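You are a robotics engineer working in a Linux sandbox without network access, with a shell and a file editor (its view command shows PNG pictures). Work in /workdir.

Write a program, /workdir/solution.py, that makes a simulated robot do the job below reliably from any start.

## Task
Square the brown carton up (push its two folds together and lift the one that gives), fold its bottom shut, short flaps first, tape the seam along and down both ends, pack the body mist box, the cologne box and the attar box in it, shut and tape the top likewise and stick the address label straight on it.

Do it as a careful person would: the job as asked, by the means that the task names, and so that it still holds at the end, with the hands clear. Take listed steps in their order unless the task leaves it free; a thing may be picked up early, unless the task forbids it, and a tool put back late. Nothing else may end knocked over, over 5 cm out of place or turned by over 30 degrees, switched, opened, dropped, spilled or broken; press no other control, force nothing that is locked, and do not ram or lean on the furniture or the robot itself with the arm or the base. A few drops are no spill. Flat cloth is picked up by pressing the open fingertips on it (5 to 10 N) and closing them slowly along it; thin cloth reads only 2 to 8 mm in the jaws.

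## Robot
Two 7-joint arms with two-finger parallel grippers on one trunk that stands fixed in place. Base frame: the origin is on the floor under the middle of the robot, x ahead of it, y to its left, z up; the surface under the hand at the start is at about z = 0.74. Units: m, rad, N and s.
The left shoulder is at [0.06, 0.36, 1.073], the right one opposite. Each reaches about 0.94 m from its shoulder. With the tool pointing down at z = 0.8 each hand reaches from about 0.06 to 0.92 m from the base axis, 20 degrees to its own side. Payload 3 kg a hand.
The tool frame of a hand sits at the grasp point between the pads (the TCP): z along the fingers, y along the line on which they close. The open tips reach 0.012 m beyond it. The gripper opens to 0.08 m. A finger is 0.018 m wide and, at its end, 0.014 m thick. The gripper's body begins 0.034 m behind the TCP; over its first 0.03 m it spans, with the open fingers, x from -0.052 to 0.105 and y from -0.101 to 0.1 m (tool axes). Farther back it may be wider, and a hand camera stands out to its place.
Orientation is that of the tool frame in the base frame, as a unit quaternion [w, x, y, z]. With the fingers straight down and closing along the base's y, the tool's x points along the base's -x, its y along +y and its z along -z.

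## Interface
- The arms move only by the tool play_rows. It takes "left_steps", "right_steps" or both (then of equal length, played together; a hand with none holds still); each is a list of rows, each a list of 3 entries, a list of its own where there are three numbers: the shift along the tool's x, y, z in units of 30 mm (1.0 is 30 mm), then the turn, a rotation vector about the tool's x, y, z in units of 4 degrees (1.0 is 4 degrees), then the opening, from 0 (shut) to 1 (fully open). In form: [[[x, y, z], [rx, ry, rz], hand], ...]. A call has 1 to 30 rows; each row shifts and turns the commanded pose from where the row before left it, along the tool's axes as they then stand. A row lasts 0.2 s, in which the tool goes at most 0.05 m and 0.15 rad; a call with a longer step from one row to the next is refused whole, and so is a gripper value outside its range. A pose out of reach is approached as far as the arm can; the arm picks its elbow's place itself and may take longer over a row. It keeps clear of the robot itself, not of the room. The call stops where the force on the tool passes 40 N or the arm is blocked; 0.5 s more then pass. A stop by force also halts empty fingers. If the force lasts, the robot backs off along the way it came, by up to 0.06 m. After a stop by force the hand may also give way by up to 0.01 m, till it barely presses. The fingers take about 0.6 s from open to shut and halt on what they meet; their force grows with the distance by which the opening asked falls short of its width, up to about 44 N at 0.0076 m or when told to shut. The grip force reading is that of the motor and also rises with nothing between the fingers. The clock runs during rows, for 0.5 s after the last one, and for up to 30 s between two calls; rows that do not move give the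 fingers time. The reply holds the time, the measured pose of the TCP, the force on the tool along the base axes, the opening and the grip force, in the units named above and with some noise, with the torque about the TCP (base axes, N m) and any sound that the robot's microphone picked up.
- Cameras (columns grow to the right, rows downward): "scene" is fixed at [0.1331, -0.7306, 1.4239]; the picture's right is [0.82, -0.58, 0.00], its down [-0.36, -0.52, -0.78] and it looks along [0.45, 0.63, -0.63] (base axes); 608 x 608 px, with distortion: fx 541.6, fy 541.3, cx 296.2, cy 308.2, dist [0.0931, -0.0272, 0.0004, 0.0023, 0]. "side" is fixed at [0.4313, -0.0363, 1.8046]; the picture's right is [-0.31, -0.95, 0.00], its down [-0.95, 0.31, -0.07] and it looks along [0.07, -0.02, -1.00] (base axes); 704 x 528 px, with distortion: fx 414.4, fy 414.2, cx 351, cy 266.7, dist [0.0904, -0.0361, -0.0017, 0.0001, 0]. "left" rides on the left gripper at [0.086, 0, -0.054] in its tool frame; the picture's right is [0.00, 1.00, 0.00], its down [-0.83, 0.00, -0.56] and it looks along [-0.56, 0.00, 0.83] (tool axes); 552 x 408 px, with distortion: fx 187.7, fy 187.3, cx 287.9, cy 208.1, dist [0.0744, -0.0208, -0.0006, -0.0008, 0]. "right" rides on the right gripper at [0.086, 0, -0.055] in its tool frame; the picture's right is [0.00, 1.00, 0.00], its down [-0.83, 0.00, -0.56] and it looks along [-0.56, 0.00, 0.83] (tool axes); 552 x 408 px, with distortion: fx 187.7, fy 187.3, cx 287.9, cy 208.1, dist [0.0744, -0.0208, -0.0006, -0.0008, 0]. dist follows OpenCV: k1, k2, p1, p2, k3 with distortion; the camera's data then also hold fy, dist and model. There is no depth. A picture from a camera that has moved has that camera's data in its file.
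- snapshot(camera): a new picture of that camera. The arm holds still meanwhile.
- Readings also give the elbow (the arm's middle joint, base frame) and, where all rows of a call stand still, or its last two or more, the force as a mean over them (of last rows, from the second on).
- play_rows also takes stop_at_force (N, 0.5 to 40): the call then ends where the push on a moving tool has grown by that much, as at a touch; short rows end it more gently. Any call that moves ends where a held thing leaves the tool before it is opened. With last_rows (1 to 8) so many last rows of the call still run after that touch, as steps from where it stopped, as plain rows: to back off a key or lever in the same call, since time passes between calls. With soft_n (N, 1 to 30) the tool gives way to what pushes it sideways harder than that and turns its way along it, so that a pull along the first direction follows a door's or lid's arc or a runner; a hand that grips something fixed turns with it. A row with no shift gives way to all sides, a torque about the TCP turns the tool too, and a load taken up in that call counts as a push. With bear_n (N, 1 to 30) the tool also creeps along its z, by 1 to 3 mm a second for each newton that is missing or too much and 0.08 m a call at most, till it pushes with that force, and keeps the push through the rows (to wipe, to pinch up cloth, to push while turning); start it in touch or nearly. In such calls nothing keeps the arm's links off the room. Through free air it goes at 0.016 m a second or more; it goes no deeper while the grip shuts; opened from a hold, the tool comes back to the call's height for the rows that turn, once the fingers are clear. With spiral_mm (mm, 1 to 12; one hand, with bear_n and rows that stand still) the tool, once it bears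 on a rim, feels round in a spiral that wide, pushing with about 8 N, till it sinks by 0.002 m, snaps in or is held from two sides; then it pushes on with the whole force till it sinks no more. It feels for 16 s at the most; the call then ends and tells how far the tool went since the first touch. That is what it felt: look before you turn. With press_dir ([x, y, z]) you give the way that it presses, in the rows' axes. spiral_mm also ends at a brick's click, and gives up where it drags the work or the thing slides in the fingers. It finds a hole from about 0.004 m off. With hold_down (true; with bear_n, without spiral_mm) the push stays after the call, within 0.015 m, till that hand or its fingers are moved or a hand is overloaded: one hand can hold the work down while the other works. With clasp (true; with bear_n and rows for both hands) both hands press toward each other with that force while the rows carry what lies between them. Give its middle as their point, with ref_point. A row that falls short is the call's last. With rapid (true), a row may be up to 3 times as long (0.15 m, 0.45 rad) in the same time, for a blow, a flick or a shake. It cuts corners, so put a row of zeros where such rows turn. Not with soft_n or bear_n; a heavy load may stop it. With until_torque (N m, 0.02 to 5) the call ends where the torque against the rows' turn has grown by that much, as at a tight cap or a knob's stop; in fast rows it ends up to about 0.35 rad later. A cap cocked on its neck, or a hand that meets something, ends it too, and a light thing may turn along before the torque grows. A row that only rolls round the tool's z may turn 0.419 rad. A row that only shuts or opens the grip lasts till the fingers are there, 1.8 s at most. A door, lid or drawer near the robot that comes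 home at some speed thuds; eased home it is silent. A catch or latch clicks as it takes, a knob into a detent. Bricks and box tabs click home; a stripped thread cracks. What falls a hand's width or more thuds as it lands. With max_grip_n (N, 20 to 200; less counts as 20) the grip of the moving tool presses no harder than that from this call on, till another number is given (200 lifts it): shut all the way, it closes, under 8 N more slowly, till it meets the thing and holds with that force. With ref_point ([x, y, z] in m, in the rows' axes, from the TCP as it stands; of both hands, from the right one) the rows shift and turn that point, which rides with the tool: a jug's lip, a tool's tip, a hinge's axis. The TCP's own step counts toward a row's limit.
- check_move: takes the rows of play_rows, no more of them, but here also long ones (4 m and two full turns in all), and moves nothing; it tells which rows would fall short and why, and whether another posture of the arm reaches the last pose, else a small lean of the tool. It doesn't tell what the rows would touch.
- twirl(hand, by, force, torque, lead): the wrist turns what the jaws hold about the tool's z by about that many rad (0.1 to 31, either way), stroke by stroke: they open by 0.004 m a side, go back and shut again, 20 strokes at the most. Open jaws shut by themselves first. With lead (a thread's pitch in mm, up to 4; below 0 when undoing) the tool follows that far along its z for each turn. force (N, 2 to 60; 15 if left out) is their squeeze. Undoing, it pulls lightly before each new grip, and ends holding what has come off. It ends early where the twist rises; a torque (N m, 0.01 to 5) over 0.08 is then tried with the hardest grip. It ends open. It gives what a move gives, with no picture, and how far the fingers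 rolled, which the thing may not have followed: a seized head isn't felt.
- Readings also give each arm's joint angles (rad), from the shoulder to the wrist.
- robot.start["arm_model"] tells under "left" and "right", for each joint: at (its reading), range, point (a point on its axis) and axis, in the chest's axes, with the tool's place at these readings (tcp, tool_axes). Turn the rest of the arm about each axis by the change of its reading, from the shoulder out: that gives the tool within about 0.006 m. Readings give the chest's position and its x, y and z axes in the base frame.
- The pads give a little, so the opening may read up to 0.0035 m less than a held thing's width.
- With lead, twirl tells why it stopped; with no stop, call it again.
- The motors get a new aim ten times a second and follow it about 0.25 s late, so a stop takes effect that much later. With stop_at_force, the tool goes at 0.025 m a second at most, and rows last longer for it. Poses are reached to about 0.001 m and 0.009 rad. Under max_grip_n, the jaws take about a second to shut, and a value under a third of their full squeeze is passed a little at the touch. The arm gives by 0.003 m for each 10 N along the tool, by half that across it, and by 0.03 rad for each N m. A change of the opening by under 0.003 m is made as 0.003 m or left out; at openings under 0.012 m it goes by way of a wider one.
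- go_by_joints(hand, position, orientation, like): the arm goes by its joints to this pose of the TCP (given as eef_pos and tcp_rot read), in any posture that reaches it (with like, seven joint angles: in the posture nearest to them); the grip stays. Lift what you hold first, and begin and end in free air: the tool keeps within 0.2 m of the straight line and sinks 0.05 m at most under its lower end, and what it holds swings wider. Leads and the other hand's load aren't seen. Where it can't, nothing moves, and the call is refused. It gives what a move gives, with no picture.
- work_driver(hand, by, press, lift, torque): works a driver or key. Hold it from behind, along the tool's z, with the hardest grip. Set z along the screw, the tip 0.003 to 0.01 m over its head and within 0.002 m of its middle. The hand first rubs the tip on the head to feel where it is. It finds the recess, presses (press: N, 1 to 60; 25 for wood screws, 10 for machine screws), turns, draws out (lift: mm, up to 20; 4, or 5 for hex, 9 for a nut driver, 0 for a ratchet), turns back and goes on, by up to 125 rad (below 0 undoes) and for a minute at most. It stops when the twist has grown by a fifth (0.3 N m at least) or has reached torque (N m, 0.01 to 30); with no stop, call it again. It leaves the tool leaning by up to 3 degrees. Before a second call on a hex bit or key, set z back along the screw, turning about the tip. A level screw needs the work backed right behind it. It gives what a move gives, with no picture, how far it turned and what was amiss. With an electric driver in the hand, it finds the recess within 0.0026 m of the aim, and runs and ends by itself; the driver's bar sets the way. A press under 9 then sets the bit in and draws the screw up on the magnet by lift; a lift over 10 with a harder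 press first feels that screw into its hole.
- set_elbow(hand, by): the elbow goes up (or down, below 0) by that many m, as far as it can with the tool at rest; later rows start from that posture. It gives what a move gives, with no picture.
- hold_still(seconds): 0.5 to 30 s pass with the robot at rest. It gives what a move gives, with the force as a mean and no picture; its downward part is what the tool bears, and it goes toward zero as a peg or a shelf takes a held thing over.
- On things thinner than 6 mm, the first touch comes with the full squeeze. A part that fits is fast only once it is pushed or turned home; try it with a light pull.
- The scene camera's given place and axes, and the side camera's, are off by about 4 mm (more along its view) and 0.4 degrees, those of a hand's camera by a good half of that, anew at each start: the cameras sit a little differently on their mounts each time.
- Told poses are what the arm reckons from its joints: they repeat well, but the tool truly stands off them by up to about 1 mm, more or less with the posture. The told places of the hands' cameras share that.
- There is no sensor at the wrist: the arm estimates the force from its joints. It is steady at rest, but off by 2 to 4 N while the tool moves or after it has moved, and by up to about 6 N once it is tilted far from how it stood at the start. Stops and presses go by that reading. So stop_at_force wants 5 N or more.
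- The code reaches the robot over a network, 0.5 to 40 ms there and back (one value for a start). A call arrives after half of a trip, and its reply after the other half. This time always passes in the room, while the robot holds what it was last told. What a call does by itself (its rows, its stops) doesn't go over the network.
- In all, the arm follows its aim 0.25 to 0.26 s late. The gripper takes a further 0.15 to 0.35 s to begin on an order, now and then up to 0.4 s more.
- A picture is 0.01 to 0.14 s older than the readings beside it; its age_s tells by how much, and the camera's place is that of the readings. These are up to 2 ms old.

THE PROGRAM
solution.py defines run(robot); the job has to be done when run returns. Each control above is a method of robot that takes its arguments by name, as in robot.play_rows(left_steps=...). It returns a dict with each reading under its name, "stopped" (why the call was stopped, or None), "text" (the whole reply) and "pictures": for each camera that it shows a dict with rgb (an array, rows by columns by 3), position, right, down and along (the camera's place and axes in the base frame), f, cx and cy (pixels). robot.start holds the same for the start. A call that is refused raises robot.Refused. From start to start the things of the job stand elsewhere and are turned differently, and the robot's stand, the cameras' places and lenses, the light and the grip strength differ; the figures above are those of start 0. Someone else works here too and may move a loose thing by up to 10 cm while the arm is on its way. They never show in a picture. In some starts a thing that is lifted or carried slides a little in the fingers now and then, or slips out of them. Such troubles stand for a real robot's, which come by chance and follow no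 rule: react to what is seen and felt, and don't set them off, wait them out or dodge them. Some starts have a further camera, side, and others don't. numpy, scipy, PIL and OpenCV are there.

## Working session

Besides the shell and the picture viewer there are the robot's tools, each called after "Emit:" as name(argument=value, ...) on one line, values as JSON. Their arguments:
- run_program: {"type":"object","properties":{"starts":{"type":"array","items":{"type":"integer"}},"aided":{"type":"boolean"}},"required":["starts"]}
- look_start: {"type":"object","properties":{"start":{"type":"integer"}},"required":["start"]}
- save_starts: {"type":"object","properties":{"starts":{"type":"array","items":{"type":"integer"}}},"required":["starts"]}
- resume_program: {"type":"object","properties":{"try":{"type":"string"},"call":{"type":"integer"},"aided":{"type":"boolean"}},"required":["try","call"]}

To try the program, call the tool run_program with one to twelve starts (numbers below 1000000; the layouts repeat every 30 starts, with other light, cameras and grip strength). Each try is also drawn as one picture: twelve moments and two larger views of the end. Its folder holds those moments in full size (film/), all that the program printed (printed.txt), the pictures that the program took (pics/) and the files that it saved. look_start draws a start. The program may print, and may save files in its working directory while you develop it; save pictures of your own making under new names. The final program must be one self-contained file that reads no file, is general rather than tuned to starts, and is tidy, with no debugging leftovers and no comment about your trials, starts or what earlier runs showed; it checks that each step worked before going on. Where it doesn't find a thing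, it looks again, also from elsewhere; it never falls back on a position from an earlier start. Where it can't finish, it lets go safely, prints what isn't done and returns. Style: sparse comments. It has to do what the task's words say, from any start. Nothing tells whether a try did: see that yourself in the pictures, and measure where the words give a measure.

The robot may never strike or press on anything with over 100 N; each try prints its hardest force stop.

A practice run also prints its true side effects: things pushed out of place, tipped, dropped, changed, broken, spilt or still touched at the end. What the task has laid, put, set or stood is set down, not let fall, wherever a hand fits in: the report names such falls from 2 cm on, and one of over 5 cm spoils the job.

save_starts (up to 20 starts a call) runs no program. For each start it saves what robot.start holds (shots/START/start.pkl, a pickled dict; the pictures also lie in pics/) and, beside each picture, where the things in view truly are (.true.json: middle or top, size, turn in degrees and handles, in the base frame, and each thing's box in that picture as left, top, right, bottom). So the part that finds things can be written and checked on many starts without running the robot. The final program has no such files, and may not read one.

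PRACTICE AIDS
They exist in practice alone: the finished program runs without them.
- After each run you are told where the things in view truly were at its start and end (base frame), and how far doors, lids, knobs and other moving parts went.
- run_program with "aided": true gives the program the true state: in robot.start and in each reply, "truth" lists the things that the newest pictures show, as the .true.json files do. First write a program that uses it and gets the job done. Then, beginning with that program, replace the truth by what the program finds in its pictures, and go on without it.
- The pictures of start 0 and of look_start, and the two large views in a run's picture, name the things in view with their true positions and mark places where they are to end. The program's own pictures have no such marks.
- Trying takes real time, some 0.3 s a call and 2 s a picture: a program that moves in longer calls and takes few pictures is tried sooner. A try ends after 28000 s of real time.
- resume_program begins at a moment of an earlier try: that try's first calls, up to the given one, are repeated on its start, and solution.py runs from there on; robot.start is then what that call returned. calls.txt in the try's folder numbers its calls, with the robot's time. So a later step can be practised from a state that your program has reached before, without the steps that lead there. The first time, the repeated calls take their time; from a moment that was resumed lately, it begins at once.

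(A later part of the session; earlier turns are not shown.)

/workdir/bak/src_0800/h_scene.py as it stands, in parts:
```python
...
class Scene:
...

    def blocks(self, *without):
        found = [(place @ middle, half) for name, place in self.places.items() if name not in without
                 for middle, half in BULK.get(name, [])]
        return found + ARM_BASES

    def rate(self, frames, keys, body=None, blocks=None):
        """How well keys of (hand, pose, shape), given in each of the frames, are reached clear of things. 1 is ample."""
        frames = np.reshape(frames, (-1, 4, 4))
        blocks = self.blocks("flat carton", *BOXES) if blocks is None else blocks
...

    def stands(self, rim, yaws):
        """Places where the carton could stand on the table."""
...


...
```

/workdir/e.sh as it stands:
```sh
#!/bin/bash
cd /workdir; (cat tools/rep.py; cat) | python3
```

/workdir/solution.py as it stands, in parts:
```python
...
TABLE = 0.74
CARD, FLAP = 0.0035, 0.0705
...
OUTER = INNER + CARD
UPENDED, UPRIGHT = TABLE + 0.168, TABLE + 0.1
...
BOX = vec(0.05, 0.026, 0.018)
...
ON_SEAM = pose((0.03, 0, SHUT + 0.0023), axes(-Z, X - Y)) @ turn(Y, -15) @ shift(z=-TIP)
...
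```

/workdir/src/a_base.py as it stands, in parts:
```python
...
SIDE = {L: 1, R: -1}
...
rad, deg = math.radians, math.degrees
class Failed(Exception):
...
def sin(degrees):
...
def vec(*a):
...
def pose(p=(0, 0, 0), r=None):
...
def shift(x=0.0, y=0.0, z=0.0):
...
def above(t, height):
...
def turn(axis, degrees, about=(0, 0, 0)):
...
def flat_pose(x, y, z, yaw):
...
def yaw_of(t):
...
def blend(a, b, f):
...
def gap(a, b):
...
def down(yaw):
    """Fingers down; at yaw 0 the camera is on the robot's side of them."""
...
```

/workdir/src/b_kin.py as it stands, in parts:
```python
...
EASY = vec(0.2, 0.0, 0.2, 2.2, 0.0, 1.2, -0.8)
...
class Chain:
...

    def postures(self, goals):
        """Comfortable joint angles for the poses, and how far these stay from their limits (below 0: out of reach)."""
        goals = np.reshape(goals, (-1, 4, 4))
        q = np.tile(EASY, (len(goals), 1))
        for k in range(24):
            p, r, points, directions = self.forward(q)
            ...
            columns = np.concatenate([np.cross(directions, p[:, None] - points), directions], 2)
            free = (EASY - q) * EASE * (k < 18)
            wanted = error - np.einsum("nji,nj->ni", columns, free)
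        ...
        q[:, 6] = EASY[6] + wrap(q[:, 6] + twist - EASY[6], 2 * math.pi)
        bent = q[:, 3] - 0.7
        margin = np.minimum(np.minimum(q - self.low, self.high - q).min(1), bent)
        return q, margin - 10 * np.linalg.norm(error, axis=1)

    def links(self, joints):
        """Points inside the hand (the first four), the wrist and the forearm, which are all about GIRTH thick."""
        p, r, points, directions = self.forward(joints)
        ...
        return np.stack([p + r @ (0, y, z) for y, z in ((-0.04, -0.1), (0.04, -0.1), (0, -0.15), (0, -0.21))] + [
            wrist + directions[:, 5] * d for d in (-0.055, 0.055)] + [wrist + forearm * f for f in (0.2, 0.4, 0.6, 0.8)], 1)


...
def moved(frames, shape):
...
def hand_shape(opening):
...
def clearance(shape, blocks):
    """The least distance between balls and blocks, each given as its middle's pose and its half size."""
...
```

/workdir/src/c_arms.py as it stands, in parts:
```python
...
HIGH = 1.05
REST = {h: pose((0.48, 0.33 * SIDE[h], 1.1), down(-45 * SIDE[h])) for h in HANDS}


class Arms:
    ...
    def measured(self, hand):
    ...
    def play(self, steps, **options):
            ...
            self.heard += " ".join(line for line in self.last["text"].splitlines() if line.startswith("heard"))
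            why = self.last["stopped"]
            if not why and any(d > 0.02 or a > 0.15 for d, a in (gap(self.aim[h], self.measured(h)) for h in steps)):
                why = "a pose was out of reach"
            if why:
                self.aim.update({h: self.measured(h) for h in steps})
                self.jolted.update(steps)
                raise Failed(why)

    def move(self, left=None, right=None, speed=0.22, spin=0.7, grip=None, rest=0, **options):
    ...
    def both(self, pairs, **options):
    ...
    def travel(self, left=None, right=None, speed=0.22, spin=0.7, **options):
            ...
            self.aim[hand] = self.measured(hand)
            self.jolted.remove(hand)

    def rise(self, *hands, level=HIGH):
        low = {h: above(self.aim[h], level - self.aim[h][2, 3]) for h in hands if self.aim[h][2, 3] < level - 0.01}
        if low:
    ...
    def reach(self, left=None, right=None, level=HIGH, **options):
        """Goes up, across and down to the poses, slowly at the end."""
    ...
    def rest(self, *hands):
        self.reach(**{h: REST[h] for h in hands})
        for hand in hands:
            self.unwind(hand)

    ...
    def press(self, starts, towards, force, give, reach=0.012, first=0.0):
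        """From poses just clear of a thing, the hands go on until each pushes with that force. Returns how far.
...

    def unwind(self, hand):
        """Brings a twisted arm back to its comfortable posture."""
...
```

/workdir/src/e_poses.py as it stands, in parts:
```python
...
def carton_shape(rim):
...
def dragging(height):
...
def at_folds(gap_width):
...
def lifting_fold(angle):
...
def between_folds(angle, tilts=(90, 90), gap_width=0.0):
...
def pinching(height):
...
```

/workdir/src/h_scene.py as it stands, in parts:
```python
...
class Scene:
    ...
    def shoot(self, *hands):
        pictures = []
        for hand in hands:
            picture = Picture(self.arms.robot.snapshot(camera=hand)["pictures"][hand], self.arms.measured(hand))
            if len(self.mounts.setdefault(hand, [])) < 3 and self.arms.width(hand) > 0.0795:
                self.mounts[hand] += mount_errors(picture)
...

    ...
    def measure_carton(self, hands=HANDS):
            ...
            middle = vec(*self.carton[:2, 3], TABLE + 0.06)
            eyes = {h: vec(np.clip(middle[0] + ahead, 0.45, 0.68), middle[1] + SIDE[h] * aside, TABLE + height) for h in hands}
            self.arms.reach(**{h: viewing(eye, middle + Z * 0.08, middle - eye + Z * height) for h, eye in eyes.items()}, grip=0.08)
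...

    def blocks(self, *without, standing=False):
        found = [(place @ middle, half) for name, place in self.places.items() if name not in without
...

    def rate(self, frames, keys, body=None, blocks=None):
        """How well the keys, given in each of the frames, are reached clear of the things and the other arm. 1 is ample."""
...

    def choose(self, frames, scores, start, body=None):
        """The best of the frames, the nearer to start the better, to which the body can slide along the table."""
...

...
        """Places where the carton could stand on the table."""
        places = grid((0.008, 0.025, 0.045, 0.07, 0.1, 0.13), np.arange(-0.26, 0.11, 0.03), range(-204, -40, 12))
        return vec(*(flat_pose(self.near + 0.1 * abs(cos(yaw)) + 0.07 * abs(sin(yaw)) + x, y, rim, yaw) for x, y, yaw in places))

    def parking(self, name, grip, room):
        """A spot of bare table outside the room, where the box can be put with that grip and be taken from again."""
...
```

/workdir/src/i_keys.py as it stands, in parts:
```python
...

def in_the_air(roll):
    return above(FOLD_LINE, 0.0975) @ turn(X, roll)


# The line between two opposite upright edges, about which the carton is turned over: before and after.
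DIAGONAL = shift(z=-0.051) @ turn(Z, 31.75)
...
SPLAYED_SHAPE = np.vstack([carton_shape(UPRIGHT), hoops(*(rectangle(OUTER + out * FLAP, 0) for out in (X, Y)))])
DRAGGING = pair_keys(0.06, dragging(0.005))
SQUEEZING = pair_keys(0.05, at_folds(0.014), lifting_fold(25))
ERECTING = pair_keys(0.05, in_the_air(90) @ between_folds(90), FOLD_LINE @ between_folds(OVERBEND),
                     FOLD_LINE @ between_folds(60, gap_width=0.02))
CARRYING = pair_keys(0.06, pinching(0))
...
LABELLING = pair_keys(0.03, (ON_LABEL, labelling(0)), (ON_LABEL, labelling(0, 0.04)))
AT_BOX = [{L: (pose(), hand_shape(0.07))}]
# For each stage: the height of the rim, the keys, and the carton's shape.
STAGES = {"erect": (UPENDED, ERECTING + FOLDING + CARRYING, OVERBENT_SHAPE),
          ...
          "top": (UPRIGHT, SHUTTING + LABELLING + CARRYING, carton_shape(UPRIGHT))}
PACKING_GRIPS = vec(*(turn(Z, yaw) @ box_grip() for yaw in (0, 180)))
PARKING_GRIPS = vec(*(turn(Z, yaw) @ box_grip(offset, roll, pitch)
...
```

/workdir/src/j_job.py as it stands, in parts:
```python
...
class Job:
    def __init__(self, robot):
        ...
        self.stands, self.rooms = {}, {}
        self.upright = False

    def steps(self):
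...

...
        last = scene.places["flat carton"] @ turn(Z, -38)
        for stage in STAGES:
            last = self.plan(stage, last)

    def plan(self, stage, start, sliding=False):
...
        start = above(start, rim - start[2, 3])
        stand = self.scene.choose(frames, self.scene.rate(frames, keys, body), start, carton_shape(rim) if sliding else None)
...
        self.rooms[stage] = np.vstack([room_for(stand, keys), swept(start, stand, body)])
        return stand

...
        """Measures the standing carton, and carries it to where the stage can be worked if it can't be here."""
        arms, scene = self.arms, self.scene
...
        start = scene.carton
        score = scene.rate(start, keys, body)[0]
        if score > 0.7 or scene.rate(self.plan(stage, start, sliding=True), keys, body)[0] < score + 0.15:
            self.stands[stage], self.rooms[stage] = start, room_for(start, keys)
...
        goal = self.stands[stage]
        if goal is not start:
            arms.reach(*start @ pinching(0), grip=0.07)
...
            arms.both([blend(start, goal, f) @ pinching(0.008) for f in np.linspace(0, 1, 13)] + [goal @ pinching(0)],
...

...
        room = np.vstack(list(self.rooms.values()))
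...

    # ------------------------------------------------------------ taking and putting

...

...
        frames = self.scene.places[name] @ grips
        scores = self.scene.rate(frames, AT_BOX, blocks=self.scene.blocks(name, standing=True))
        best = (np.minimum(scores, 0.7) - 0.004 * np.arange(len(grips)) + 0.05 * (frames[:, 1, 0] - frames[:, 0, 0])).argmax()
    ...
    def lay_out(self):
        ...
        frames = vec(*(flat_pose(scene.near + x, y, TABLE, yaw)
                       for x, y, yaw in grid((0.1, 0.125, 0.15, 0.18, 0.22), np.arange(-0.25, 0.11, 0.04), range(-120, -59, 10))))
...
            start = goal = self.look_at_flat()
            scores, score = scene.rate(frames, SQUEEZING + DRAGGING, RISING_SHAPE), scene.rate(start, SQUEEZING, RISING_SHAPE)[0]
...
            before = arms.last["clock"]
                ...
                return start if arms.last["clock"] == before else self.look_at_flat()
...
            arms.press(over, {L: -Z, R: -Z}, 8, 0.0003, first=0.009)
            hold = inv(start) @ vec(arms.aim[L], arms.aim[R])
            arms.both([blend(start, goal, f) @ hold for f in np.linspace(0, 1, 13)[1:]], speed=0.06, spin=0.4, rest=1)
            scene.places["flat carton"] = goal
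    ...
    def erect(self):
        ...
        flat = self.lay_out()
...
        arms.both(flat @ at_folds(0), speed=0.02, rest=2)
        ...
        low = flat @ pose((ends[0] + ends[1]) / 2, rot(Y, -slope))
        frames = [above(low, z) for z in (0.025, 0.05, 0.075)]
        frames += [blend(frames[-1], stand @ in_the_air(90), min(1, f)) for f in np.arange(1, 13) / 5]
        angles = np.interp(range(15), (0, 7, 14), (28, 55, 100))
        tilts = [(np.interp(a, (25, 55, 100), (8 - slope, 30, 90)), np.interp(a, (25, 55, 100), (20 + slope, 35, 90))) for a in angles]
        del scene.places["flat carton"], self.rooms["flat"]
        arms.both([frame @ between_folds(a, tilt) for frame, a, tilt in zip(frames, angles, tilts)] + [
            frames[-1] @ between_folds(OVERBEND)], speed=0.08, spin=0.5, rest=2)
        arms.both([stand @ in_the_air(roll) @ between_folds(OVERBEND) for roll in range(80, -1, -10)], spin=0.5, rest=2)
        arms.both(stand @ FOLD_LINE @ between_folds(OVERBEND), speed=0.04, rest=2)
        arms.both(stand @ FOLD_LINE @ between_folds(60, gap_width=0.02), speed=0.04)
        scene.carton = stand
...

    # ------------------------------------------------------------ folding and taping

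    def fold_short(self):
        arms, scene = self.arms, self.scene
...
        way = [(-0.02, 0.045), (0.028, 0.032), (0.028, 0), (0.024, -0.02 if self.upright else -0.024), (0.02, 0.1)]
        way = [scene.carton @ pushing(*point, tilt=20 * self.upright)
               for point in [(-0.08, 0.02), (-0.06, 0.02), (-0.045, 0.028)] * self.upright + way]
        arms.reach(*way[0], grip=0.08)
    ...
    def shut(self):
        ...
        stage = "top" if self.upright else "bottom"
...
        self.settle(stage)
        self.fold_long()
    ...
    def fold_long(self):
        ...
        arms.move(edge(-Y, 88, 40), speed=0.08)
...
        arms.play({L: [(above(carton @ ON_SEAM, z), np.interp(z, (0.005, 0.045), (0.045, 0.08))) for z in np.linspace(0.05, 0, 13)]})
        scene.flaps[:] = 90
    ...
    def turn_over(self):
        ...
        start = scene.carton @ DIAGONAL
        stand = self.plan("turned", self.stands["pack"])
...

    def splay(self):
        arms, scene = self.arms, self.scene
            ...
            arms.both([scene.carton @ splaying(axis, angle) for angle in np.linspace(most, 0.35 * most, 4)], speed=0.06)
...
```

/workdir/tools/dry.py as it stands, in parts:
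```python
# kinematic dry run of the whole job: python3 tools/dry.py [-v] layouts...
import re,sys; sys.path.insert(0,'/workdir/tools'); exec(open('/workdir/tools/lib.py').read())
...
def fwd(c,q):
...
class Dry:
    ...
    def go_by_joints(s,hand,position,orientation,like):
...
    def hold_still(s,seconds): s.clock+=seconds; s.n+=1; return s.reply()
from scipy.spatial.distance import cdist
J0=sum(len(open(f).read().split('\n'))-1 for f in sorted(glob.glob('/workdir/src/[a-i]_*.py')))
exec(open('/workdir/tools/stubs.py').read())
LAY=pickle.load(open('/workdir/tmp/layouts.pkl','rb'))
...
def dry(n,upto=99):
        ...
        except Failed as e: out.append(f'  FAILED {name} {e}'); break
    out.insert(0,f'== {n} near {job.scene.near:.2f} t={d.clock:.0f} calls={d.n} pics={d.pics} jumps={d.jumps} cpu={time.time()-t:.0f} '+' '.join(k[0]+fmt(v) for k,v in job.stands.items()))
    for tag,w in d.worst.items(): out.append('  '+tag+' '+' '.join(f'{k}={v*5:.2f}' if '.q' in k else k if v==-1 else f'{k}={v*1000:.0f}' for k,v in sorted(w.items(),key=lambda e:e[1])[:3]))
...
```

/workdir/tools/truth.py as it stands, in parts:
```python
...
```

```bash
cd /workdir && ./e.sh <<'E'
rep('b_kin.py','''    def postures(self, goals):
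        """Comfortable joint angles for the poses, and how far these stay from their limits (below 0: out of reach)."""
        goals = np.reshape(goals, (-1, 4, 4))
        q = np.tile(EASY, (len(goals), 1))
''','''    def postures(self, goals, near=None):
        """Joint angles for the poses, comfortable or near to given ones, and their margins (below 0: out of reach)."""
        goals = np.reshape(goals, (-1, 4, 4))
        q = np.tile(EASY, (len(goals), 1)) if near is None else np.array(near)
''','EASE * (k < 18)','EASE * (k < 18 and near is None)',
'        bent = q[:, 3] - 0.7\n','        bent = np.minimum(q[:, 3] - 0.7, q[:, 5] + 0.15)\n')
between('c_arms.py','    def unwind(',None,'''    def unwind(self, hand, freely=False):
        """Brings a twisted arm back to its comfortable posture; unless freely, in steps that hardly move the hand."""
        t, chain, now = self.aim[hand], self.chains[hand], self.joints(hand)
        easy = chain.postures(t)[0][0]
        count = round(np.abs(easy - now).max() / 0.5)
        if not count:
            return
        way, margins = chain.postures([t] * (count + 1), np.linspace(now, easy, count + 1))
        if np.abs(np.diff(way, axis=0)).max() > 0.9 or margins[1:].min() < 0:
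            way = [now, easy] if freely else []
        x, y, z, w = Rotation.from_matrix(t[:3, :3]).as_quat()
        for joints in way[1:]:
            try:
                self.last = self.robot.go_by_joints(hand=hand, position=t[:3, 3].tolist(), orientation=[w, x, y, z],
                                                    like=joints.tolist())
            except self.robot.Refused:
                return
            self.check([hand])
''')
rep('c_arms.py','''            why = self.last["stopped"]
            if not why and any(d > 0.02 or a > 0.15 for d, a in (gap(self.aim[h], self.measured(h)) for h in steps)):
                why = "a pose was out of reach"
            if why:
                self.aim.update({h: self.measured(h) for h in steps})
                self.jolted.update(steps)
                raise Failed(why)
''','''            self.check(steps)

    def check(self, hands):
        why = self.last["stopped"]
        if not why and any(d > 0.02 or a > 0.15 for d, a in (gap(self.aim[h], self.measured(h)) for h in hands)):
            why = "a pose was out of reach"
        if why:
            self.aim.update({h: self.measured(h) for h in hands})
            self.jolted.update(hands)
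            raise Failed(why)
''','''            self.jolted.remove(hand)
''','''            self.jolted.remove(hand)
        for hand in ways:
            self.unwind(hand)
''','''        for hand in hands:
            self.unwind(hand)
''','''        for hand in hands:
            self.unwind(hand, freely=True)
''')
rep('j_job.py','range(-120, -59, 10)','(-100, -90, -80)','if score < 0.5 * scores.max():','if score < 0.5 * scores.max() or abs(yaw_of(start) + 92) > 16:')
rep('h_scene.py','''    def stands(self, rim):''','''    def stands(self, rim, yaws):''','range(-204, -40, 12))','yaws)')
between('i_keys.py','# For each stage','PACKING_GRIPS','''# For each stage: the height of the rim, the yaws to choose from, the keys, and the carton's shape.
STAGES = {"erect": (UPENDED, range(-144, -111, 8), ERECTING + FOLDING + CARRYING, OVERBENT_SHAPE),
          "bottom": (UPENDED, range(-200, -111, 8), SHUTTING + LIFTING + CARRYING, carton_shape(UPENDED)),
          "pack": (UPRIGHT, range(-152, -95, 8), PACKING, SPLAYED_SHAPE),
          "turned": (UPRIGHT, range(-84, -51, 8), LOWERING + CARRYING, carton_shape(UPRIGHT)),
          "top": (UPRIGHT, range(-200, -111, 8), SHUTTING + LABELLING + CARRYING, carton_shape(UPRIGHT))}
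''')
rep('j_job.py','''        rim, keys, body = STAGES[stage]
        frames = self.scene.stands(rim)''','''        rim, yaws, keys, body = STAGES[stage]
        frames = self.scene.stands(rim, yaws)''','''        rim, keys, body = STAGES[stage]
        scene.m''','''        keys, body = STAGES[stage][2:]
        scene.m''')
rep('tools/dry.py','''q=follow(s.ch[hand],s.T[hand],like); s.q[hand]=s.q[hand] if q is None else q; s.n+=1; s.jumps+=1; return s.reply()''','''q=follow(s.ch[hand],s.T[hand],like)
        if q is None: raise s.Refused()
        d=gap(fwd(s.ch[hand],(q+s.q[hand])/2)[0],s.T[hand])[0]
        if d>0.025: s.worst.setdefault(s.tag(),{})[hand[0]+'.JUMP']=-d
        s.q[hand]=q; s.n+=1; s.jumps+=1; s.clock+=1.7; return s.reply()''')
E
export OMP_NUM_THREADS=1; time python3 tools/dry.py 12 0 6 9 2>&1 | grep -v 'rear~' | tail -80
```

```text
== 12 near 0.22 t=709 calls=349 pics=45 jumps=26 cpu=28 e(0.47,0.01,-128) b(0.39,-0.05,-112) p(0.47,0.07,-144) t(0.39,-0.02,-68) t(0.46,0.10,-168)
  1.lay_out:222<erect r.q4=0.00
  1.erect:233 r.q4=0.00
  3.touch<tape:317 r.fore~neck=-33
  3._roll<tape:318 r.fore~neck=-3
  7.take:171<take_box l.body-K=-15
  7.take:172<take_box l.body-K=-3
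  7.take:175<take_box l.body-K=-14
  7.pack:371 l.body-K=-16
== 0 near 0.27 t=714 calls=346 pics=45 jumps=23 cpu=33 e(0.50,0.01,-112) b(0.40,-0.08,-112) p(0.49,0.07,-144) t(0.48,0.07,-84) t(0.50,0.07,-176)
  1.lay_out:225<erect l.body-feeder=6
  3.touch<tape:317 r.fore~neck=-31
  3._roll<tape:318 r.fore~neck=-2
  7.hover:156<take_box l.REACH
  7.pack:371 l.REACH
== 6 near 0.32 t=676 calls=334 pics=45 jumps=18 cpu=29 e(0.49,-0.14,-112) b(0.44,-0.23,-128) p(0.54,0.01,-152) t(0.53,0.01,-84) t(0.55,0.04,-184)
  1.erect:244 l.q2=0.00
  1.erect:246 l.q2=0.00
  1.erect:247 l.REACH l.q2=0.00
  1.erect:248 l.REACH l.wrist-table=-31 l.q2=0.00
  1.erect:250 l.JUMP=-223 l.q6=0.00 l.wrist-table=2
  3.fold_long:299<shut l.neck~body=-40 r.body~neck=-40
  3.fold_long:300<shut l.neck~finger=-23 l.neck~body=-16
  3._hold:-955<fold_long l.neck~body=-12
  3.measure_carton<shut:276 r.body~neck=-5
  3.touch<tape:317 r.fore~neck=-34
  3._roll<tape:318 r.fore~neck=-11
  6.take:171<take_box l.body-K=1
  6.take:175<take_box l.body-K=1
  6.pack:371 l.body-K=1
  9.fold_short:260 l.REACH
== 9 near 0.37 t=674 calls=329 pics=44 jumps=18 cpu=37 e(0.56,-0.23,-128) b(0.53,-0.23,-160) p(0.56,0.04,-144) t(0.55,0.01,-84) t(0.54,0.07,-184)
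  1.lay_out:222<erect l.REACH
  1.erect:250 l.JUMP=-176
  3.fold_long:299<shut r.finger~body=-24 l.body~finger=-24 r.body~neck=-7
  3.fold_long:300<shut l.neck~body=-6
  3._hold:-955<fold_long l.neck~body=-4
  7.hover:156<take_box l.finger-K=3
  7.take:171<take_box l.body-K=-17
  7.take:172<take_box l.body-K=-17
  7.take:175<take_box l.body-K=-17
  7.pack:371 l.body-K=-16
real	1m10.849s
user	2m6.992s
sys	0m0.228s
```

```bash
cd /workdir && export OMP_NUM_THREADS=1; UPTO=4 TR='touch|_hold' EV=7 EZ=1 python3 tools/dry.py 12 | cut -c1-170 | head -16;  UPTO=2 TR='erect:24[4678]' EV=7 H=l EZ=1 python3 tools/dry.py 6 | cut -c1-170 | head -14
```

```text
3._hold:-955<fold_long 0 l [ 0.38 -0.08  0.92] [ 0.43  0.22  0.57  2.25 -0.57  0.74  1.82] easy [ 0.5  0.2  0.5  2.3 -0.5  0.7  1.8]
3._hold:-955<fold_long 7 l [ 0.38 -0.08  0.92] [ 0.43  0.22  0.57  2.25 -0.57  0.74  1.82] easy [ 0.5  0.2  0.5  2.3 -0.5  0.7  1.8]
3._hold:-955<fold_long 12 l [ 0.38 -0.08  0.92] [ 0.43  0.22  0.57  2.25 -0.57  0.74  1.82] easy [ 0.5  0.2  0.5  2.3 -0.5  0.7  1.8]
3.touch<tape:317 0 r [ 0.45 -0.51  0.82] [-0.36  0.19 -0.01  2.66  0.    0.29 -0.27] easy [-0.2  0.2 -0.2  2.7  0.1  0.3 -0.4]
3.touch<tape:317 7 r [ 0.45 -0.51  1.05] [-0.36 -0.36 -0.01  2.51 -0.    0.99 -0.27] easy [-0.2 -0.4 -0.2  2.5 -0.1  1.  -0.2]
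3.touch<tape:317 10 r [ 0.45 -0.51  1.15] [-0.36 -0.44 -0.01  2.32 -0.    1.26 -0.27] easy [-0.2 -0.4 -0.2  2.3 -0.1  1.3 -0.2]
3.touch<tape:317 0 r [ 0.45 -0.47  1.15] [-0.34 -0.41  0.05  2.28  0.03  1.37 -0.15] easy [-0.1 -0.4 -0.1  2.3 -0.   1.4 -0.1]
3.touch<tape:317 7 r [ 0.47 -0.17  1.15] [-0.14  0.05  0.38  1.83  0.43  1.91  0.71] easy [0.1 0.1 0.1 1.8 0.4 1.9 0.7]
3.touch<tape:317 14 r [0.48 0.13 1.15] [0.23 0.85 0.55 1.1  0.91 1.98 1.62] easy [0.3 0.8 0.4 1.1 1.  2.  1.6]
3.touch<tape:317 15 r [0.48 0.18 1.15] [0.32 1.02 0.58 0.89 0.97 1.98 1.77] easy [0.4 1.  0.5 0.9 1.1 2.  1.8]
3.touch<tape:317 0 r [0.48 0.18 1.12] [0.32 1.03 0.57 0.91 0.96 1.97 1.73] easy [0.4 1.  0.5 0.9 1.  2.  1.7]
3.touch<tape:317 6 r [0.48 0.18 1.01] [0.34 1.17 0.52 0.91 0.89 1.94 1.58] easy [0.4 1.2 0.5 0.9 0.9 2.  1.6]
3.touch<tape:317 0 r [0.48 0.17 1.01] [0.33 1.14 0.52 0.96 0.89 1.93 1.55] easy [0.4 1.1 0.4 1.  0.9 2.  1.5]
3.touch<tape:317 4 r [0.48 0.17 1.01] [0.31 1.11 0.51 1.01 0.89 1.93 1.53] easy [0.3 1.1 0.4 1.  0.9 2.  1.5]
3.touch<tape:317 0 r [0.48 0.17 1.01] [0.31 1.11 0.51 1.01 0.89 1.93 1.53] easy [0.3 1.1 0.4 1.  0.9 2.  1.5]
3.touch<tape:317 0 r [0.48 0.16 1.01] [0.3  1.1  0.51 1.04 0.89 1.93 1.52] easy [0.3 1.1 0.4 1.  0.9 2.  1.5]
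1.erect:244 0 l [ 0.5  -0.13  0.77] [ 0.5   0.79  0.34  1.85 -0.27  0.43 -0.61] easy [ 0.5  0.8  0.3  1.8 -0.2  0.4 -0.7]
1.erect:244 7 l [ 0.49 -0.11  0.85] [ 0.23  0.61  0.57  2.08 -0.13  0.28 -0.74] easy [ 0.4  0.6  0.4  2.1  0.2  0.3 -1. ]
1.erect:244 14 l [ 0.47 -0.04  0.91] [-0.19  0.36  0.92  2.39  0.1   0.19 -0.85] easy [ 0.4  0.2  0.4  2.3  0.7  0.3 -1.3]
1.erect:244 19 l [0.45 0.01 0.96] [-0.85  0.23  1.57  2.55  0.39  0.18 -1.01] easy [ 0.4  0.   0.4  2.5  0.9  0.3 -1.4]
1.erect:244 0 l [0.45 0.02 0.97] [-1.05  0.23  1.76  2.58  0.4   0.18 -1.01] easy [ 0.4 -0.   0.4  2.5  1.   0.3 -1.4]
1.erect:244 7 l [0.45 0.   0.96] [-0.83  1.    1.46  2.68  0.22 -0.41 -1.36] easy [ 0.3  0.   0.3  2.5  2.1  0.6 -2.5]
1.erect:244 14 l [ 0.46 -0.02  0.95] [-0.86  1.73  1.2   2.59 -0.51 -0.48 -1.45] easy [ 0.2  0.2  0.3  2.5  2.3  1.3 -2.9]
1.erect:244 19 l [ 0.47 -0.06  0.95] [-0.72  1.73  1.23  2.48 -0.5  -0.52 -1.42] easy [ 0.3  0.3  0.3  2.4  2.4  1.2 -2.9]
1.erect:246 0 l [ 0.47 -0.06  0.95] [-0.72  1.73  1.23  2.49 -0.5  -0.52 -1.33] easy [ 0.3  0.3  0.3  2.4  2.4  1.2 -2.8]
1.erect:246 7 l [ 0.46 -0.06  0.95] [-0.71  1.73  1.24  2.5  -0.48 -0.54 -0.74] easy [ 0.3  0.3  0.3  2.4  2.4  1.2 -2.2]
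1.erect:246 14 l [ 0.46 -0.06  0.96] [-0.71  1.73  1.25  2.51 -0.44 -0.55 -0.15] easy [ 0.3  0.3  0.3  2.4  2.4  1.2 -1.6]
1.erect:246 19 l [ 0.46 -0.06  0.96] [-0.71  1.73  1.26  2.52 -0.43 -0.55  0.1 ] easy [ 0.3  0.3  0.3  2.5  2.4  1.2 -1.3]
1.erect:247 0 l [ 0.46 -0.06  0.95] [-0.71  1.73  1.23  2.5  -0.48 -0.55  0.13] easy [ 0.3  0.3  0.3  2.4  2.4  1.2 -1.4]
1.erect:247 7 l [ 0.46 -0.06  0.9 ] [-0.65  1.73  1.07  2.38 -0.83 -0.57  0.41] easy [ 0.3  0.4  0.3  2.4  2.4  1.2 -1.5]
```

```bash
cd /workdir && ./e.sh <<'E'
rep('c_arms.py','REST = {h: pose((0.48, 0.33 * SIDE[h], 1.1), down(-45 * SIDE[h])) for h in HANDS}\n','',
'''        self.reach(**{h: REST[h] for h in hands})
''','''        other = [self.aim[h][1, 3] for h in HANDS if h not in hands]
        self.reach(**{h: pose((0.48, SIDE[h] * (0.33 + max(SIDE[h] * y for y in [0] + other)), 1.1), down(-45 * SIDE[h]))
                      for h in hands})
''')
between('h_scene.py','    def blocks(','    def rate(','''    def blocks(self, *without):
        return [(place @ middle, half) for name, place in self.places.items() if name not in without
                for middle, half in BULK.get(name, [])] + ARM_BASES

    def around_box(self, name):
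        return self.blocks(name) + ([] if self.carton is None else carton_blocks(self.carton, self.flaps))

''')
between('h_scene.py','    def choose(','    def stands(','''    def way(self, start, goal, body):
        """A way along the table, bowed toward the robot as far as it takes to pass the things."""
        blocks = self.blocks("flat carton", *BOXES)
        ways = [[shift(-bow * sin(180 * f)) @ blend(start, goal, f) for f in np.linspace(0, 1, 13)] for bow in (0, 0.025, 0.05, 0.08)]
        return max(ways, key=lambda way: min(0.012, clearance(moved(way[1:-1], body), blocks)))

''')
between('h_scene.py','    def parking(',None,'''    def parking(self, name, grip, room, later):
        """A spot of bare table outside the room, where the box can be put with that grip and later be taken from."""
        blocks = self.around_box(name)
        room = room[room[:, 2] - room[:, 3] < TABLE + 0.06]
        on_table = ndimage.binary_erosion(ndimage.binary_closing(self.bare, iterations=14), iterations=13)
        frames = vec(*(flat_pose(XS[i], YS[j], TABLE, yaw) for i, j in 6 * np.argwhere(on_table[::6, ::6])
                       if XS[i] < 0.86 and YS[j] > 0 for yaw in range(0, 360, 45)))
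        scores = vec(*(min(clearance(room, [(t @ shift(z=BOX[2]), BOX)]), clearance(moved(t, BOX_SHAPE), blocks)) for t in frames))
        best = np.argsort(-scores)[:max(60, np.sum(scores > 0.04))]
        frames, scores = frames[best], np.minimum(1, (scores[best] - 0.015) / 0.025)
        again = np.max([self.rate(frames @ g, AT_BOX, blocks=self.blocks(name, "flat carton") + later) for g in PACKING_GRIPS], 0)
        return choose(frames, np.min([scores, again, self.rate(frames @ grip, AT_BOX, blocks=blocks)], 0), self.places[name])


def around(place, radius):
    return np.hypot(XS[:, None] - place[0, 3], YS - place[1, 3]) < radius


def choose(frames, scores, start):
    """The best of the frames, the nearer to start the better."""
    return frames[np.argmax(scores - [d + 0.1 * a for d, a in (gap(start, frame) for frame in frames)])]


def carton_blocks(carton, flaps):
    spread = FLAP * np.sin(np.radians(np.maximum(0, np.negative(flaps)))).reshape(2, 2).max(1)
    return [(carton @ shift(z=-0.1), OUTER + Z * 0.1), (carton @ shift(z=FLAP / 2), OUTER + (*spread, FLAP / 2))]
''')
rep('h_scene.py','middle[1] + SIDE[h] * aside,','middle[1] + SIDE[h] * (aside + 0.05 * (len(hands) == 1)),')
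rep('i_keys.py','''def in_the_air(roll):
    return above(FOLD_LINE, 0.0975) @ turn(X, roll)


''','','''in_the_air(90) @ between_folds(90), FOLD_LINE @ between_folds(OVERBEND),
                     FOLD''','FOLD_LINE @ between_folds(OVERBEND), FOLD',
'AT_BOX = [{L: (pose(), hand_shape(0.07))}]','AT_BOX = [{L: (shift(z=-back), hand_shape(0.07))} for back in (0, 0.06, 0.12, 0.25)]')
between('i_keys.py','STAGES = ','PACKING_GRIPS','''STAGES = {"erect": (UPENDED, range(-144, -111, 8), ERECTING + FOLDING + CARRYING, OVERBENT_SHAPE),
          "bottom": (UPENDED, range(-200, -111, 8), SHUTTING + LIFTING + CARRYING, carton_shape(UPENDED)),
          "turned": (UPRIGHT, range(-84, -51, 8), LOWERING + CARRYING, carton_shape(UPRIGHT)),
          "pack": (UPRIGHT, range(-152, -95, 8), PACKING, SPLAYED_SHAPE),
          "top": (UPRIGHT, range(-200, -111, 8), SHUTTING + LABELLING + CARRYING, carton_shape(UPRIGHT))}
SPLAYED = -50, -50, -40, -40
''')
between('j_job.py','    def look(self)','    # ------------------------------------------------------------ taking','''    def look(self):
        scene = self.scene
        scene.survey(["tape gun", "label", "leaflet", "flat carton", *BOXES])
        self.middle = flat_pose(max(0.45, scene.near + 0.12), 0, TABLE + 0.26, -90)
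        for stage, beside in ("bottom", None), ("erect", "bottom"), ("top", "bottom"), ("pack", "top"), ("turned", "pack"):
            rim, yaws, keys, body = STAGES[stage]
            frames = scene.stands(rim, yaws)
            stand = choose(frames, scene.rate(frames, keys, body), self.stands.get(beside, self.middle))
            way = scene.way(stand, self.stands[beside], carton_shape(rim)) if stage in ("erect", "pack", "turned") else stand
            self.stands[stage] = stand
            self.rooms[stage] = np.vstack([room_for(stand, keys), moved(stand, body), moved(way, carton_shape(rim))])

    def settle(self, stage):
        """Carries the open carton by its long flaps, just over the table, to where the stage is worked."""
        arms, scene, goal = self.arms, self.scene, self.stands[stage]
        for _ in range(4):
            scene.measure_carton()
            self.make_room()
            if gap(scene.carton, goal)[0] < 0.012 and gap(scene.carton, goal)[1] < rad(4):
                return
            way = scene.way(scene.carton, goal, carton_shape(goal[2, 3]))
            arms.reach(*scene.carton @ pinching(0), grip=0.07)
            arms.grip(HANDS, 0, 20)
            arms.both([t @ pinching(0.008) for t in way] + [goal @ pinching(0)], speed=0.08, spin=0.5, rest=1)
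            arms.grip(HANDS, 0.06)
            scene.carton, scene.flaps[2:] = goal, 0
        raise Failed("the carton could not be carried to its place")

    def make_room(self):
        """Moves aside the boxes that are in the way, or that the hand could not take for packing."""
        scene = self.scene
        room, later = np.vstack(list(self.rooms.values())), carton_blocks(self.stands["pack"], SPLAYED)
        for _ in range(6):
            todo = [name for name in self.loose if clearance(room, [(scene.places[name] @ shift(z=BOX[2]), BOX)]) < 0.015
                    or self.best_grip(name, PACKING_GRIPS, scene.blocks(name, "flat carton") + later)[0] < 0.6]
            if not todo:
                return
            name = max(self.loose, key=lambda n: min(0.5, self.best_grip(n, PARKING_GRIPS)[0]) + 0.45 * (n in todo))
            grip = self.take_box(name, PARKING_GRIPS)
            scene.places[name] = scene.parking(name, grip, room, later)
            self.put(L, scene.places[name] @ grip)

''')
rep('j_job.py','def best_grip(self, name, grips):','def best_grip(self, name, grips, blocks=None):','blocks=self.scene.blocks(name, standing=True))','blocks=blocks or self.scene.around_box(name))',
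'        self.upright = False\n','        self.middle, self.upright = None, False\n',
'''                goal = scene.choose(frames, scores, start, FLAT_SHAPE)
            self.rooms["flat"] = np.vstack([room_for(goal, SQUEEZING), swept(start, goal, FLAT_SHAPE)])''','''                goal = choose(frames, scores, start)
            way = scene.way(start, goal, FLAT_SHAPE)
            self.rooms["flat"] = np.vstack([room_for(goal, SQUEEZING), moved(start if goal is start else way, FLAT_SHAPE)])''',
'[blend(start, goal, f) @ hold for f in np.linspace(0, 1, 13)[1:]]','[t @ hold for t in way[1:]]',
'''        arms.reach(above(carton @ ON_SEAM, 0.055), REST[R], level=level)
''','''        arms.rest(R)
        arms.reach(above(carton @ ON_SEAM, 0.055), level=level)
''','scene.flaps[:] = -50, -50, -40, -40','scene.flaps[:] = SPLAYED')
between('j_job.py','        frames = [above(low','    # ------------------------------------------------------------ folding','''        frames = [above(low, z) for z in (0.025, 0.05, 0.075)]
        frames += [blend(frames[-1], self.middle, min(1, f)) for f in np.arange(1, 13) / 5]
        angles = np.interp(range(15), (0, 7, 14), (28, 55, 100))
        tilts = [(np.interp(a, (25, 55, 100), (8 - slope, 20, 90)), np.interp(a, (25, 55, 100), (20 + slope, 30, 90))) for a in angles]
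        del scene.places["flat carton"], self.rooms["flat"]
        arms.both([frame @ between_folds(a, tilt) for frame, a, tilt in zip(frames, angles, tilts)] + [
            self.middle @ between_folds(OVERBEND)], speed=0.08, spin=0.5)
        line = self.stands["erect"] @ FOLD_LINE
        frames = [self.middle @ turn(X, -roll) for roll in range(10, 91, 10)]
        frames += [blend(frames[-1], above(line, 0.1), f) for f in (0.25, 0.5, 0.75, 1)] + [above(line, 0.02)]
        arms.both([frame @ between_folds(OVERBEND) for frame in frames], speed=0.08, spin=0.5)
        arms.both([line @ between_folds(OVERBEND), line @ between_folds(60, gap_width=0.02)], speed=0.04)
        scene.carton = self.stands["erect"]
        self.withdraw(turn(X, -90) @ between_folds(90, gap_width=0.1))

    def withdraw(self, pair):
        """Level hands turn down again only where they point across their forearms, lest a wrist lock."""
        self.arms.reach(*above(self.middle, 0.11) @ pair, level=TABLE + 0.37)
        self.arms.rest(*HANDS)

''')
rep('j_job.py','''        stand = self.stands["erect"]
''','')
between('j_job.py','        stand = self.plan("turned"','    def splay','''        end = self.stands["turned"] @ TURNED_DIAGONAL
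        arms.reach(*above(self.middle, 0.11) @ clasping(0.1, 76), grip=0.036)
        arms.reach(*start @ clasping(0.025, 76))
        depth = arms.press(dict(zip(HANDS, start @ clasping(0.006, 76))), {L: start[:3, 0], R: -start[:3, 0]}, 10, 0.0004, first=0.006)
        width = 0.006 - (depth[L] + depth[R]) / 2
        frames = [blend(above(start, 0.11), self.middle, f) for f in np.linspace(0, 1, 5)]
        frames += [self.middle @ turn(X, -spin) for spin in range(20, 181, 20)]
        frames += [blend(frames[-1], above(end, 0.11), f) for f in (0.25, 0.5, 0.75, 1)]
        arms.both([above(start, 0.043) @ clasping(width, 76), *(frame @ clasping(width, 90) for frame in frames),
                   above(end, 0.025) @ clasping(width, 104)], speed=0.08, spin=0.55)
        arms.both(end @ clasping(width, 104), speed=0.025, rest=2)
        arms.both(above(end, 0.002) @ clasping(0.025, 104), speed=0.04)
        scene.carton, scene.flaps[:], self.upright = self.stands["turned"], 0, True
        del self.rooms["bottom"]
        self.withdraw(turn(X, 180) @ clasping(0.1, 104))

''')
rep('j_job.py','        self.rooms.pop("pack" if stage == "top" else "erect", None)\n','')
E
export OMP_NUM_THREADS=1; time python3 tools/dry.py 12 0 6 9 2>&1 | grep -v 'rear~' | tail -80
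```

```text
== 12 near 0.22 t=719 calls=355 pics=45 jumps=26 cpu=31 b(0.39,-0.05,-112) e(0.46,0.01,-120) t(0.46,0.10,-168) p(0.47,0.07,-144) t(0.39,-0.02,-68)
  1.lay_out:215<erect r.q4=0.00
  1.erect:225 r.q4=0.00
  3.touch<tape:316 r.fore~neck=-33
  3._roll<tape:317 r.fore~neck=-3
== 0 near 0.27 t=721 calls=353 pics=45 jumps=24 cpu=29 b(0.38,-0.08,-112) e(0.44,0.04,-112) t(0.50,0.07,-176) p(0.49,0.07,-144) t(0.48,0.07,-84)
  3.touch<tape:316 r.fore~neck=-18
== 6 near 0.32 t=700 calls=343 pics=45 jumps=20 cpu=27 b(0.44,-0.23,-128) e(0.49,-0.14,-112) t(0.44,-0.26,-128) p(0.54,0.01,-152) t(0.53,0.01,-84)
  3.touch<tape:316 r.fore~neck=-40
  3._roll<tape:317 r.fore~neck=-19
  9.fold_short:259 l.REACH
  10.touch<tape:316 r.fore~neck=-0
  11.stick_label:384 r.cam-K=-0
  11.stick_label:385 r.cam-K=-7
== 9 near 0.37 t=707 calls=342 pics=44 jumps=24 cpu=25 b(0.53,-0.23,-160) e(0.53,-0.23,-128) t(0.53,-0.26,-168) p(0.54,0.01,-152) t(0.55,0.01,-84)
  1.lay_out:215<erect l.REACH
real	0m57.730s
user	1m51.441s
sys	0m0.191s
```

```bash
cd /workdir && ./e.sh <<'E'
rep('b_kin.py','q[:, 3] - 0.7,','q[:, 3] - 0.8,','''[wrist + forearm * f for f in (0.2, 0.4, 0.6, 0.8)], 1)''','''[wrist + forearm * f for f in (0.2, 0.4, 0.6, 0.8, 1)] + [
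            points[:, 3] + directions[:, 3] * d for d in (-0.055, 0.055)], 1)''','the wrist and the forearm,','the wrist, the forearm and the elbow,')
rep('i_keys.py','DRAGGING = pair_keys(0.06, dragging(0.005))','DRAGGING = pair_keys(0.07, dragging(0.005), dragging(0.1))','at_folds(0.014), lifting_fold(25))','at_folds(0.014), above(at_folds(0.014), 0.1), lifting_fold(25))')
rep('j_job.py','''            over = dict(zip(HANDS, start @ dragging(0.02)))
            arms.reach(**over, grip=0.07)
''','''            aside = max((0, 0.03, -0.03, 0.06, -0.06), key=lambda y: scene.rate(vec(start, goal) @ shift(y=y), DRAGGING).min())
            over = dict(zip(HANDS, start @ shift(y=aside) @ dragging(0.02)))
            arms.reach(**over, grip=0.07, level=TABLE + 0.15)
''','SQUEEZING + DRAGGING, RISING','SQUEEZING, RISING','arms.reach(*flat @ at_folds(0.014), grip=0.05)','arms.reach(*flat @ at_folds(0.014), grip=0.05, level=TABLE + 0.15)',
'''            stand = choose(frames, scene.rate(frames, keys, body), self.stands.get(beside, self.middle))
''','''            scores = scene.rate(frames, keys, body)
            if stage == "top":
                at_label = moved(scene.places["label"] @ vec(shift(0.05), pose()) @ LABEL_GRIP, hand_shape(0.04))
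                scores = np.minimum(scores, [clearance(at_label, carton_blocks(t, SPLAYED)[:1]) / 0.02 for t in frames])
            stand = choose(frames, scores, self.stands.get(beside, self.middle))
''')
rep('tools/dry.py',"' '.join(k[0]+fmt(v) for","' '.join(k[0]+fmt(v)+f'{job.scene.rate(v,*STAGES[k][2:])[0]:.1f}' for")
E
export OMP_NUM_THREADS=1; time python3 tools/dry.py 2>&1 | grep -v 'rear~' | tail -80
```

```text
== 0 near 0.27 t=713 calls=348 pics=45 jumps=21 cpu=32 b(0.44,0.01,-144)0.7 e(0.46,0.01,-144)1.0 t(0.50,0.07,-176)1.0 p(0.49,0.07,-144)1.0 t(0.48,0.07,-84)1.0
== 1 near 0.27 t=1278 calls=699 pics=80 jumps=30 cpu=92 b(0.44,0.01,-144)0.7 e(0.44,0.04,-136)1.0 t(0.45,0.10,-168)0.8 p(0.49,0.10,-144)0.9 t(0.45,0.04,-84)1.0
  1.put:187<make_room l.q4=0.00
  1.put:191<make_room l.q4=0.01
  1.hover:152<take_box l.q4=0.02
  1.lay_out:220<erect l.neck~wrist=-15 r.wrist~neck=-15
  1.lay_out:221<erect l.neck~wrist=-12 r.wrist~neck=-12
  1.lay_out:223<erect l.neck~wrist=-9 r.wrist~neck=-9
== 2 near 0.23 t=710 calls=352 pics=45 jumps=25 cpu=31 b(0.36,-0.11,-120)0.6 e(0.44,0.04,-120)1.0 t(0.44,0.10,-160)0.8 p(0.48,0.10,-144)0.8 t(0.44,0.04,-84)1.0
  10.put:187<tape r.q4=0.04
== 3 near 0.22 t=705 calls=346 pics=45 jumps=24 cpu=32 b(0.36,-0.11,-120)0.6 e(0.43,0.04,-120)1.0 t(0.44,0.10,-160)0.7 p(0.47,0.10,-152)0.7 t(0.43,0.04,-84)1.0
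  5.splay:361 l.wrist~neck=7 r.neck~wrist=7
  10.put:187<tape r.q4=0.03
== 4 near 0.27 t=714 calls=349 pics=45 jumps=27 cpu=27 b(0.38,-0.23,-112)0.7 e(0.44,-0.02,-112)1.0 t(0.41,-0.26,-128)0.5 p(0.46,0.07,-136)0.6 t(0.45,0.04,-84)1.0
  1.withdraw:253<erect l.q4=0.03
  3.touch<tape:321 r.fore~fore=-7
  10.settle:124<shut r.q4=0.02
  11.stick_label:389 r.wrist-K=6
  11.stick_label:390 r.wrist-K=5
== 5 near 0.23 t=706 calls=346 pics=44 jumps=30 cpu=31 b(0.36,-0.11,-120)0.6 e(0.41,0.07,-120)1.0 t(0.36,-0.20,-120)0.3 p(0.47,-0.08,-128)0.2 t(0.44,-0.02,-60)1.0
  10.fold_long:296<shut l.q7=0.00
== 6 near 0.32 t=1174 calls=645 pics=72 jumps=46 cpu=66 b(0.45,-0.02,-144)0.7 e(0.45,0.01,-144)1.0 t(0.49,0.07,-184)1.0 p(0.49,0.07,-144)1.0 t(0.50,0.07,-84)1.0
  10.put:187<tape r.q4=0.02
== 7 near 0.23 t=715 calls=349 pics=45 jumps=22 cpu=27 b(0.36,-0.11,-120)0.6 e(0.46,-0.02,-112)1.0 t(0.47,0.10,-168)0.9 p(0.48,0.07,-144)0.9 t(0.44,0.04,-84)1.0
  1.erect:246 l.wrist-table=-10 l.q2=0.00
  1.erect:247 l.wrist-table=-35 l.q6=0.00 l.q2=0.00
  1.withdraw:253<erect l.REACH l.wrist-table=5
  1.withdraw:254<erect l.REACH l.JUMP=-297
  3.touch<tape:321 r.fore~neck=5
== 8 near 0.33 t=688 calls=342 pics=45 jumps=19 cpu=32 b(0.49,-0.08,-152)0.7 e(0.55,-0.08,-144)1.0 t(0.46,0.10,-168)0.9 p(0.49,0.07,-144)1.0 t(0.51,0.07,-84)1.0
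== 9 near 0.37 t=703 calls=342 pics=44 jumps=26 cpu=26 b(0.50,-0.11,-152)0.8 e(0.54,-0.11,-144)1.0 t(0.53,-0.26,-168)1.0 p(0.54,0.01,-152)1.0 t(0.55,0.01,-84)1.0
== 10 near 0.22 t=719 calls=355 pics=45 jumps=28 cpu=31 b(0.44,-0.02,-144)0.7 e(0.47,0.01,-144)1.0 t(0.46,0.10,-168)0.9 p(0.47,0.07,-144)0.9 t(0.44,0.04,-76)1.0
  4.turn_over:343 r.q4=0.03
== 11 near 0.28 t=703 calls=349 pics=45 jumps=28 cpu=31 b(0.44,-0.02,-144)0.7 e(0.46,0.01,-120)1.0 t(0.44,0.10,-160)0.7 p(0.50,0.10,-136)0.8 t(0.49,0.10,-84)1.0
  4.turn_over:343 r.q4=0.04
== 12 near 0.22 t=711 calls=351 pics=45 jumps=24 cpu=34 b(0.36,-0.11,-120)0.6 e(0.46,0.01,-120)1.0 t(0.46,0.10,-168)0.9 p(0.47,0.07,-144)0.9 t(0.39,-0.02,-68)1.0
  1.withdraw:254<erect l.JUMP=-182
== 13 near 0.27 t=704 calls=349 pics=45 jumps=22 cpu=35 b(0.44,0.01,-144)0.7 e(0.46,0.01,-144)1.0 t(0.50,0.10,-176)1.0 p(0.49,0.07,-144)1.0 t(0.48,0.07,-84)1.0
== 14 near 0.22 t=718 calls=352 pics=45 jumps=25 cpu=33 b(0.44,-0.02,-144)0.7 e(0.47,0.01,-144)1.0 t(0.44,-0.26,-128)0.5 p(0.44,0.07,-144)0.5 t(0.46,0.04,-60)1.0
  4.turn_over:343 r.q4=0.03
  10.take:167<tape r.wrist~body=-7
  10.take:168<tape r.wrist~body=-7
  10.take:171<tape r.wrist~body=2
  10.touch<tape:321 r.fore~neck=8
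== 15 near 0.22 t=713 calls=353 pics=45 jumps=26 cpu=35 b(0.36,-0.11,-120)0.6 e(0.44,0.04,-128)1.0 t(0.44,0.10,-160)0.7 p(0.47,0.10,-152)0.7 t(0.44,0.04,-76)1.0
  5.splay:361 l.wrist~neck=7 r.neck~wrist=7
== 16 near 0.33 t=723 calls=358 pics=46 jumps=21 cpu=35 b(0.45,0.04,-152)0.6 e(0.46,0.04,-144)1.0 t(0.50,0.07,-184)1.0 p(0.49,0.07,-144)1.0 t(0.51,0.07,-84)1.0
== 17 near 0.23 t=717 calls=353 pics=45 jumps=25 cpu=33 b(0.45,-0.02,-144)0.7 e(0.48,-0.02,-144)1.0 t(0.47,0.10,-168)0.9 p(0.48,0.07,-144)0.9 t(0.44,0.04,-84)1.0
  10.put:187<tape r.q4=0.02
== 18 near 0.22 t=717 calls=356 pics=45 jumps=29 cpu=33 b(0.36,-0.11,-120)0.6 e(0.43,0.04,-120)1.0 t(0.44,0.10,-160)0.7 p(0.47,0.10,-152)0.7 t(0.44,0.04,-76)1.0
  5.splay:361 l.wrist~neck=7 r.neck~wrist=7
== 19 near 0.22 t=716 calls=352 pics=45 jumps=25 cpu=30 b(0.36,-0.11,-120)0.6 e(0.40,0.07,-120)1.0 t(0.36,-0.26,-120)0.2 p(0.37,0.01,-112)0.2 t(0.39,-0.02,-68)1.0
  1.withdraw:253<erect l.q4=0.03
  1.withdraw:254<erect l.JUMP=-177
real	6m24.392s
user	12m8.032s
sys	0m0.564s
```

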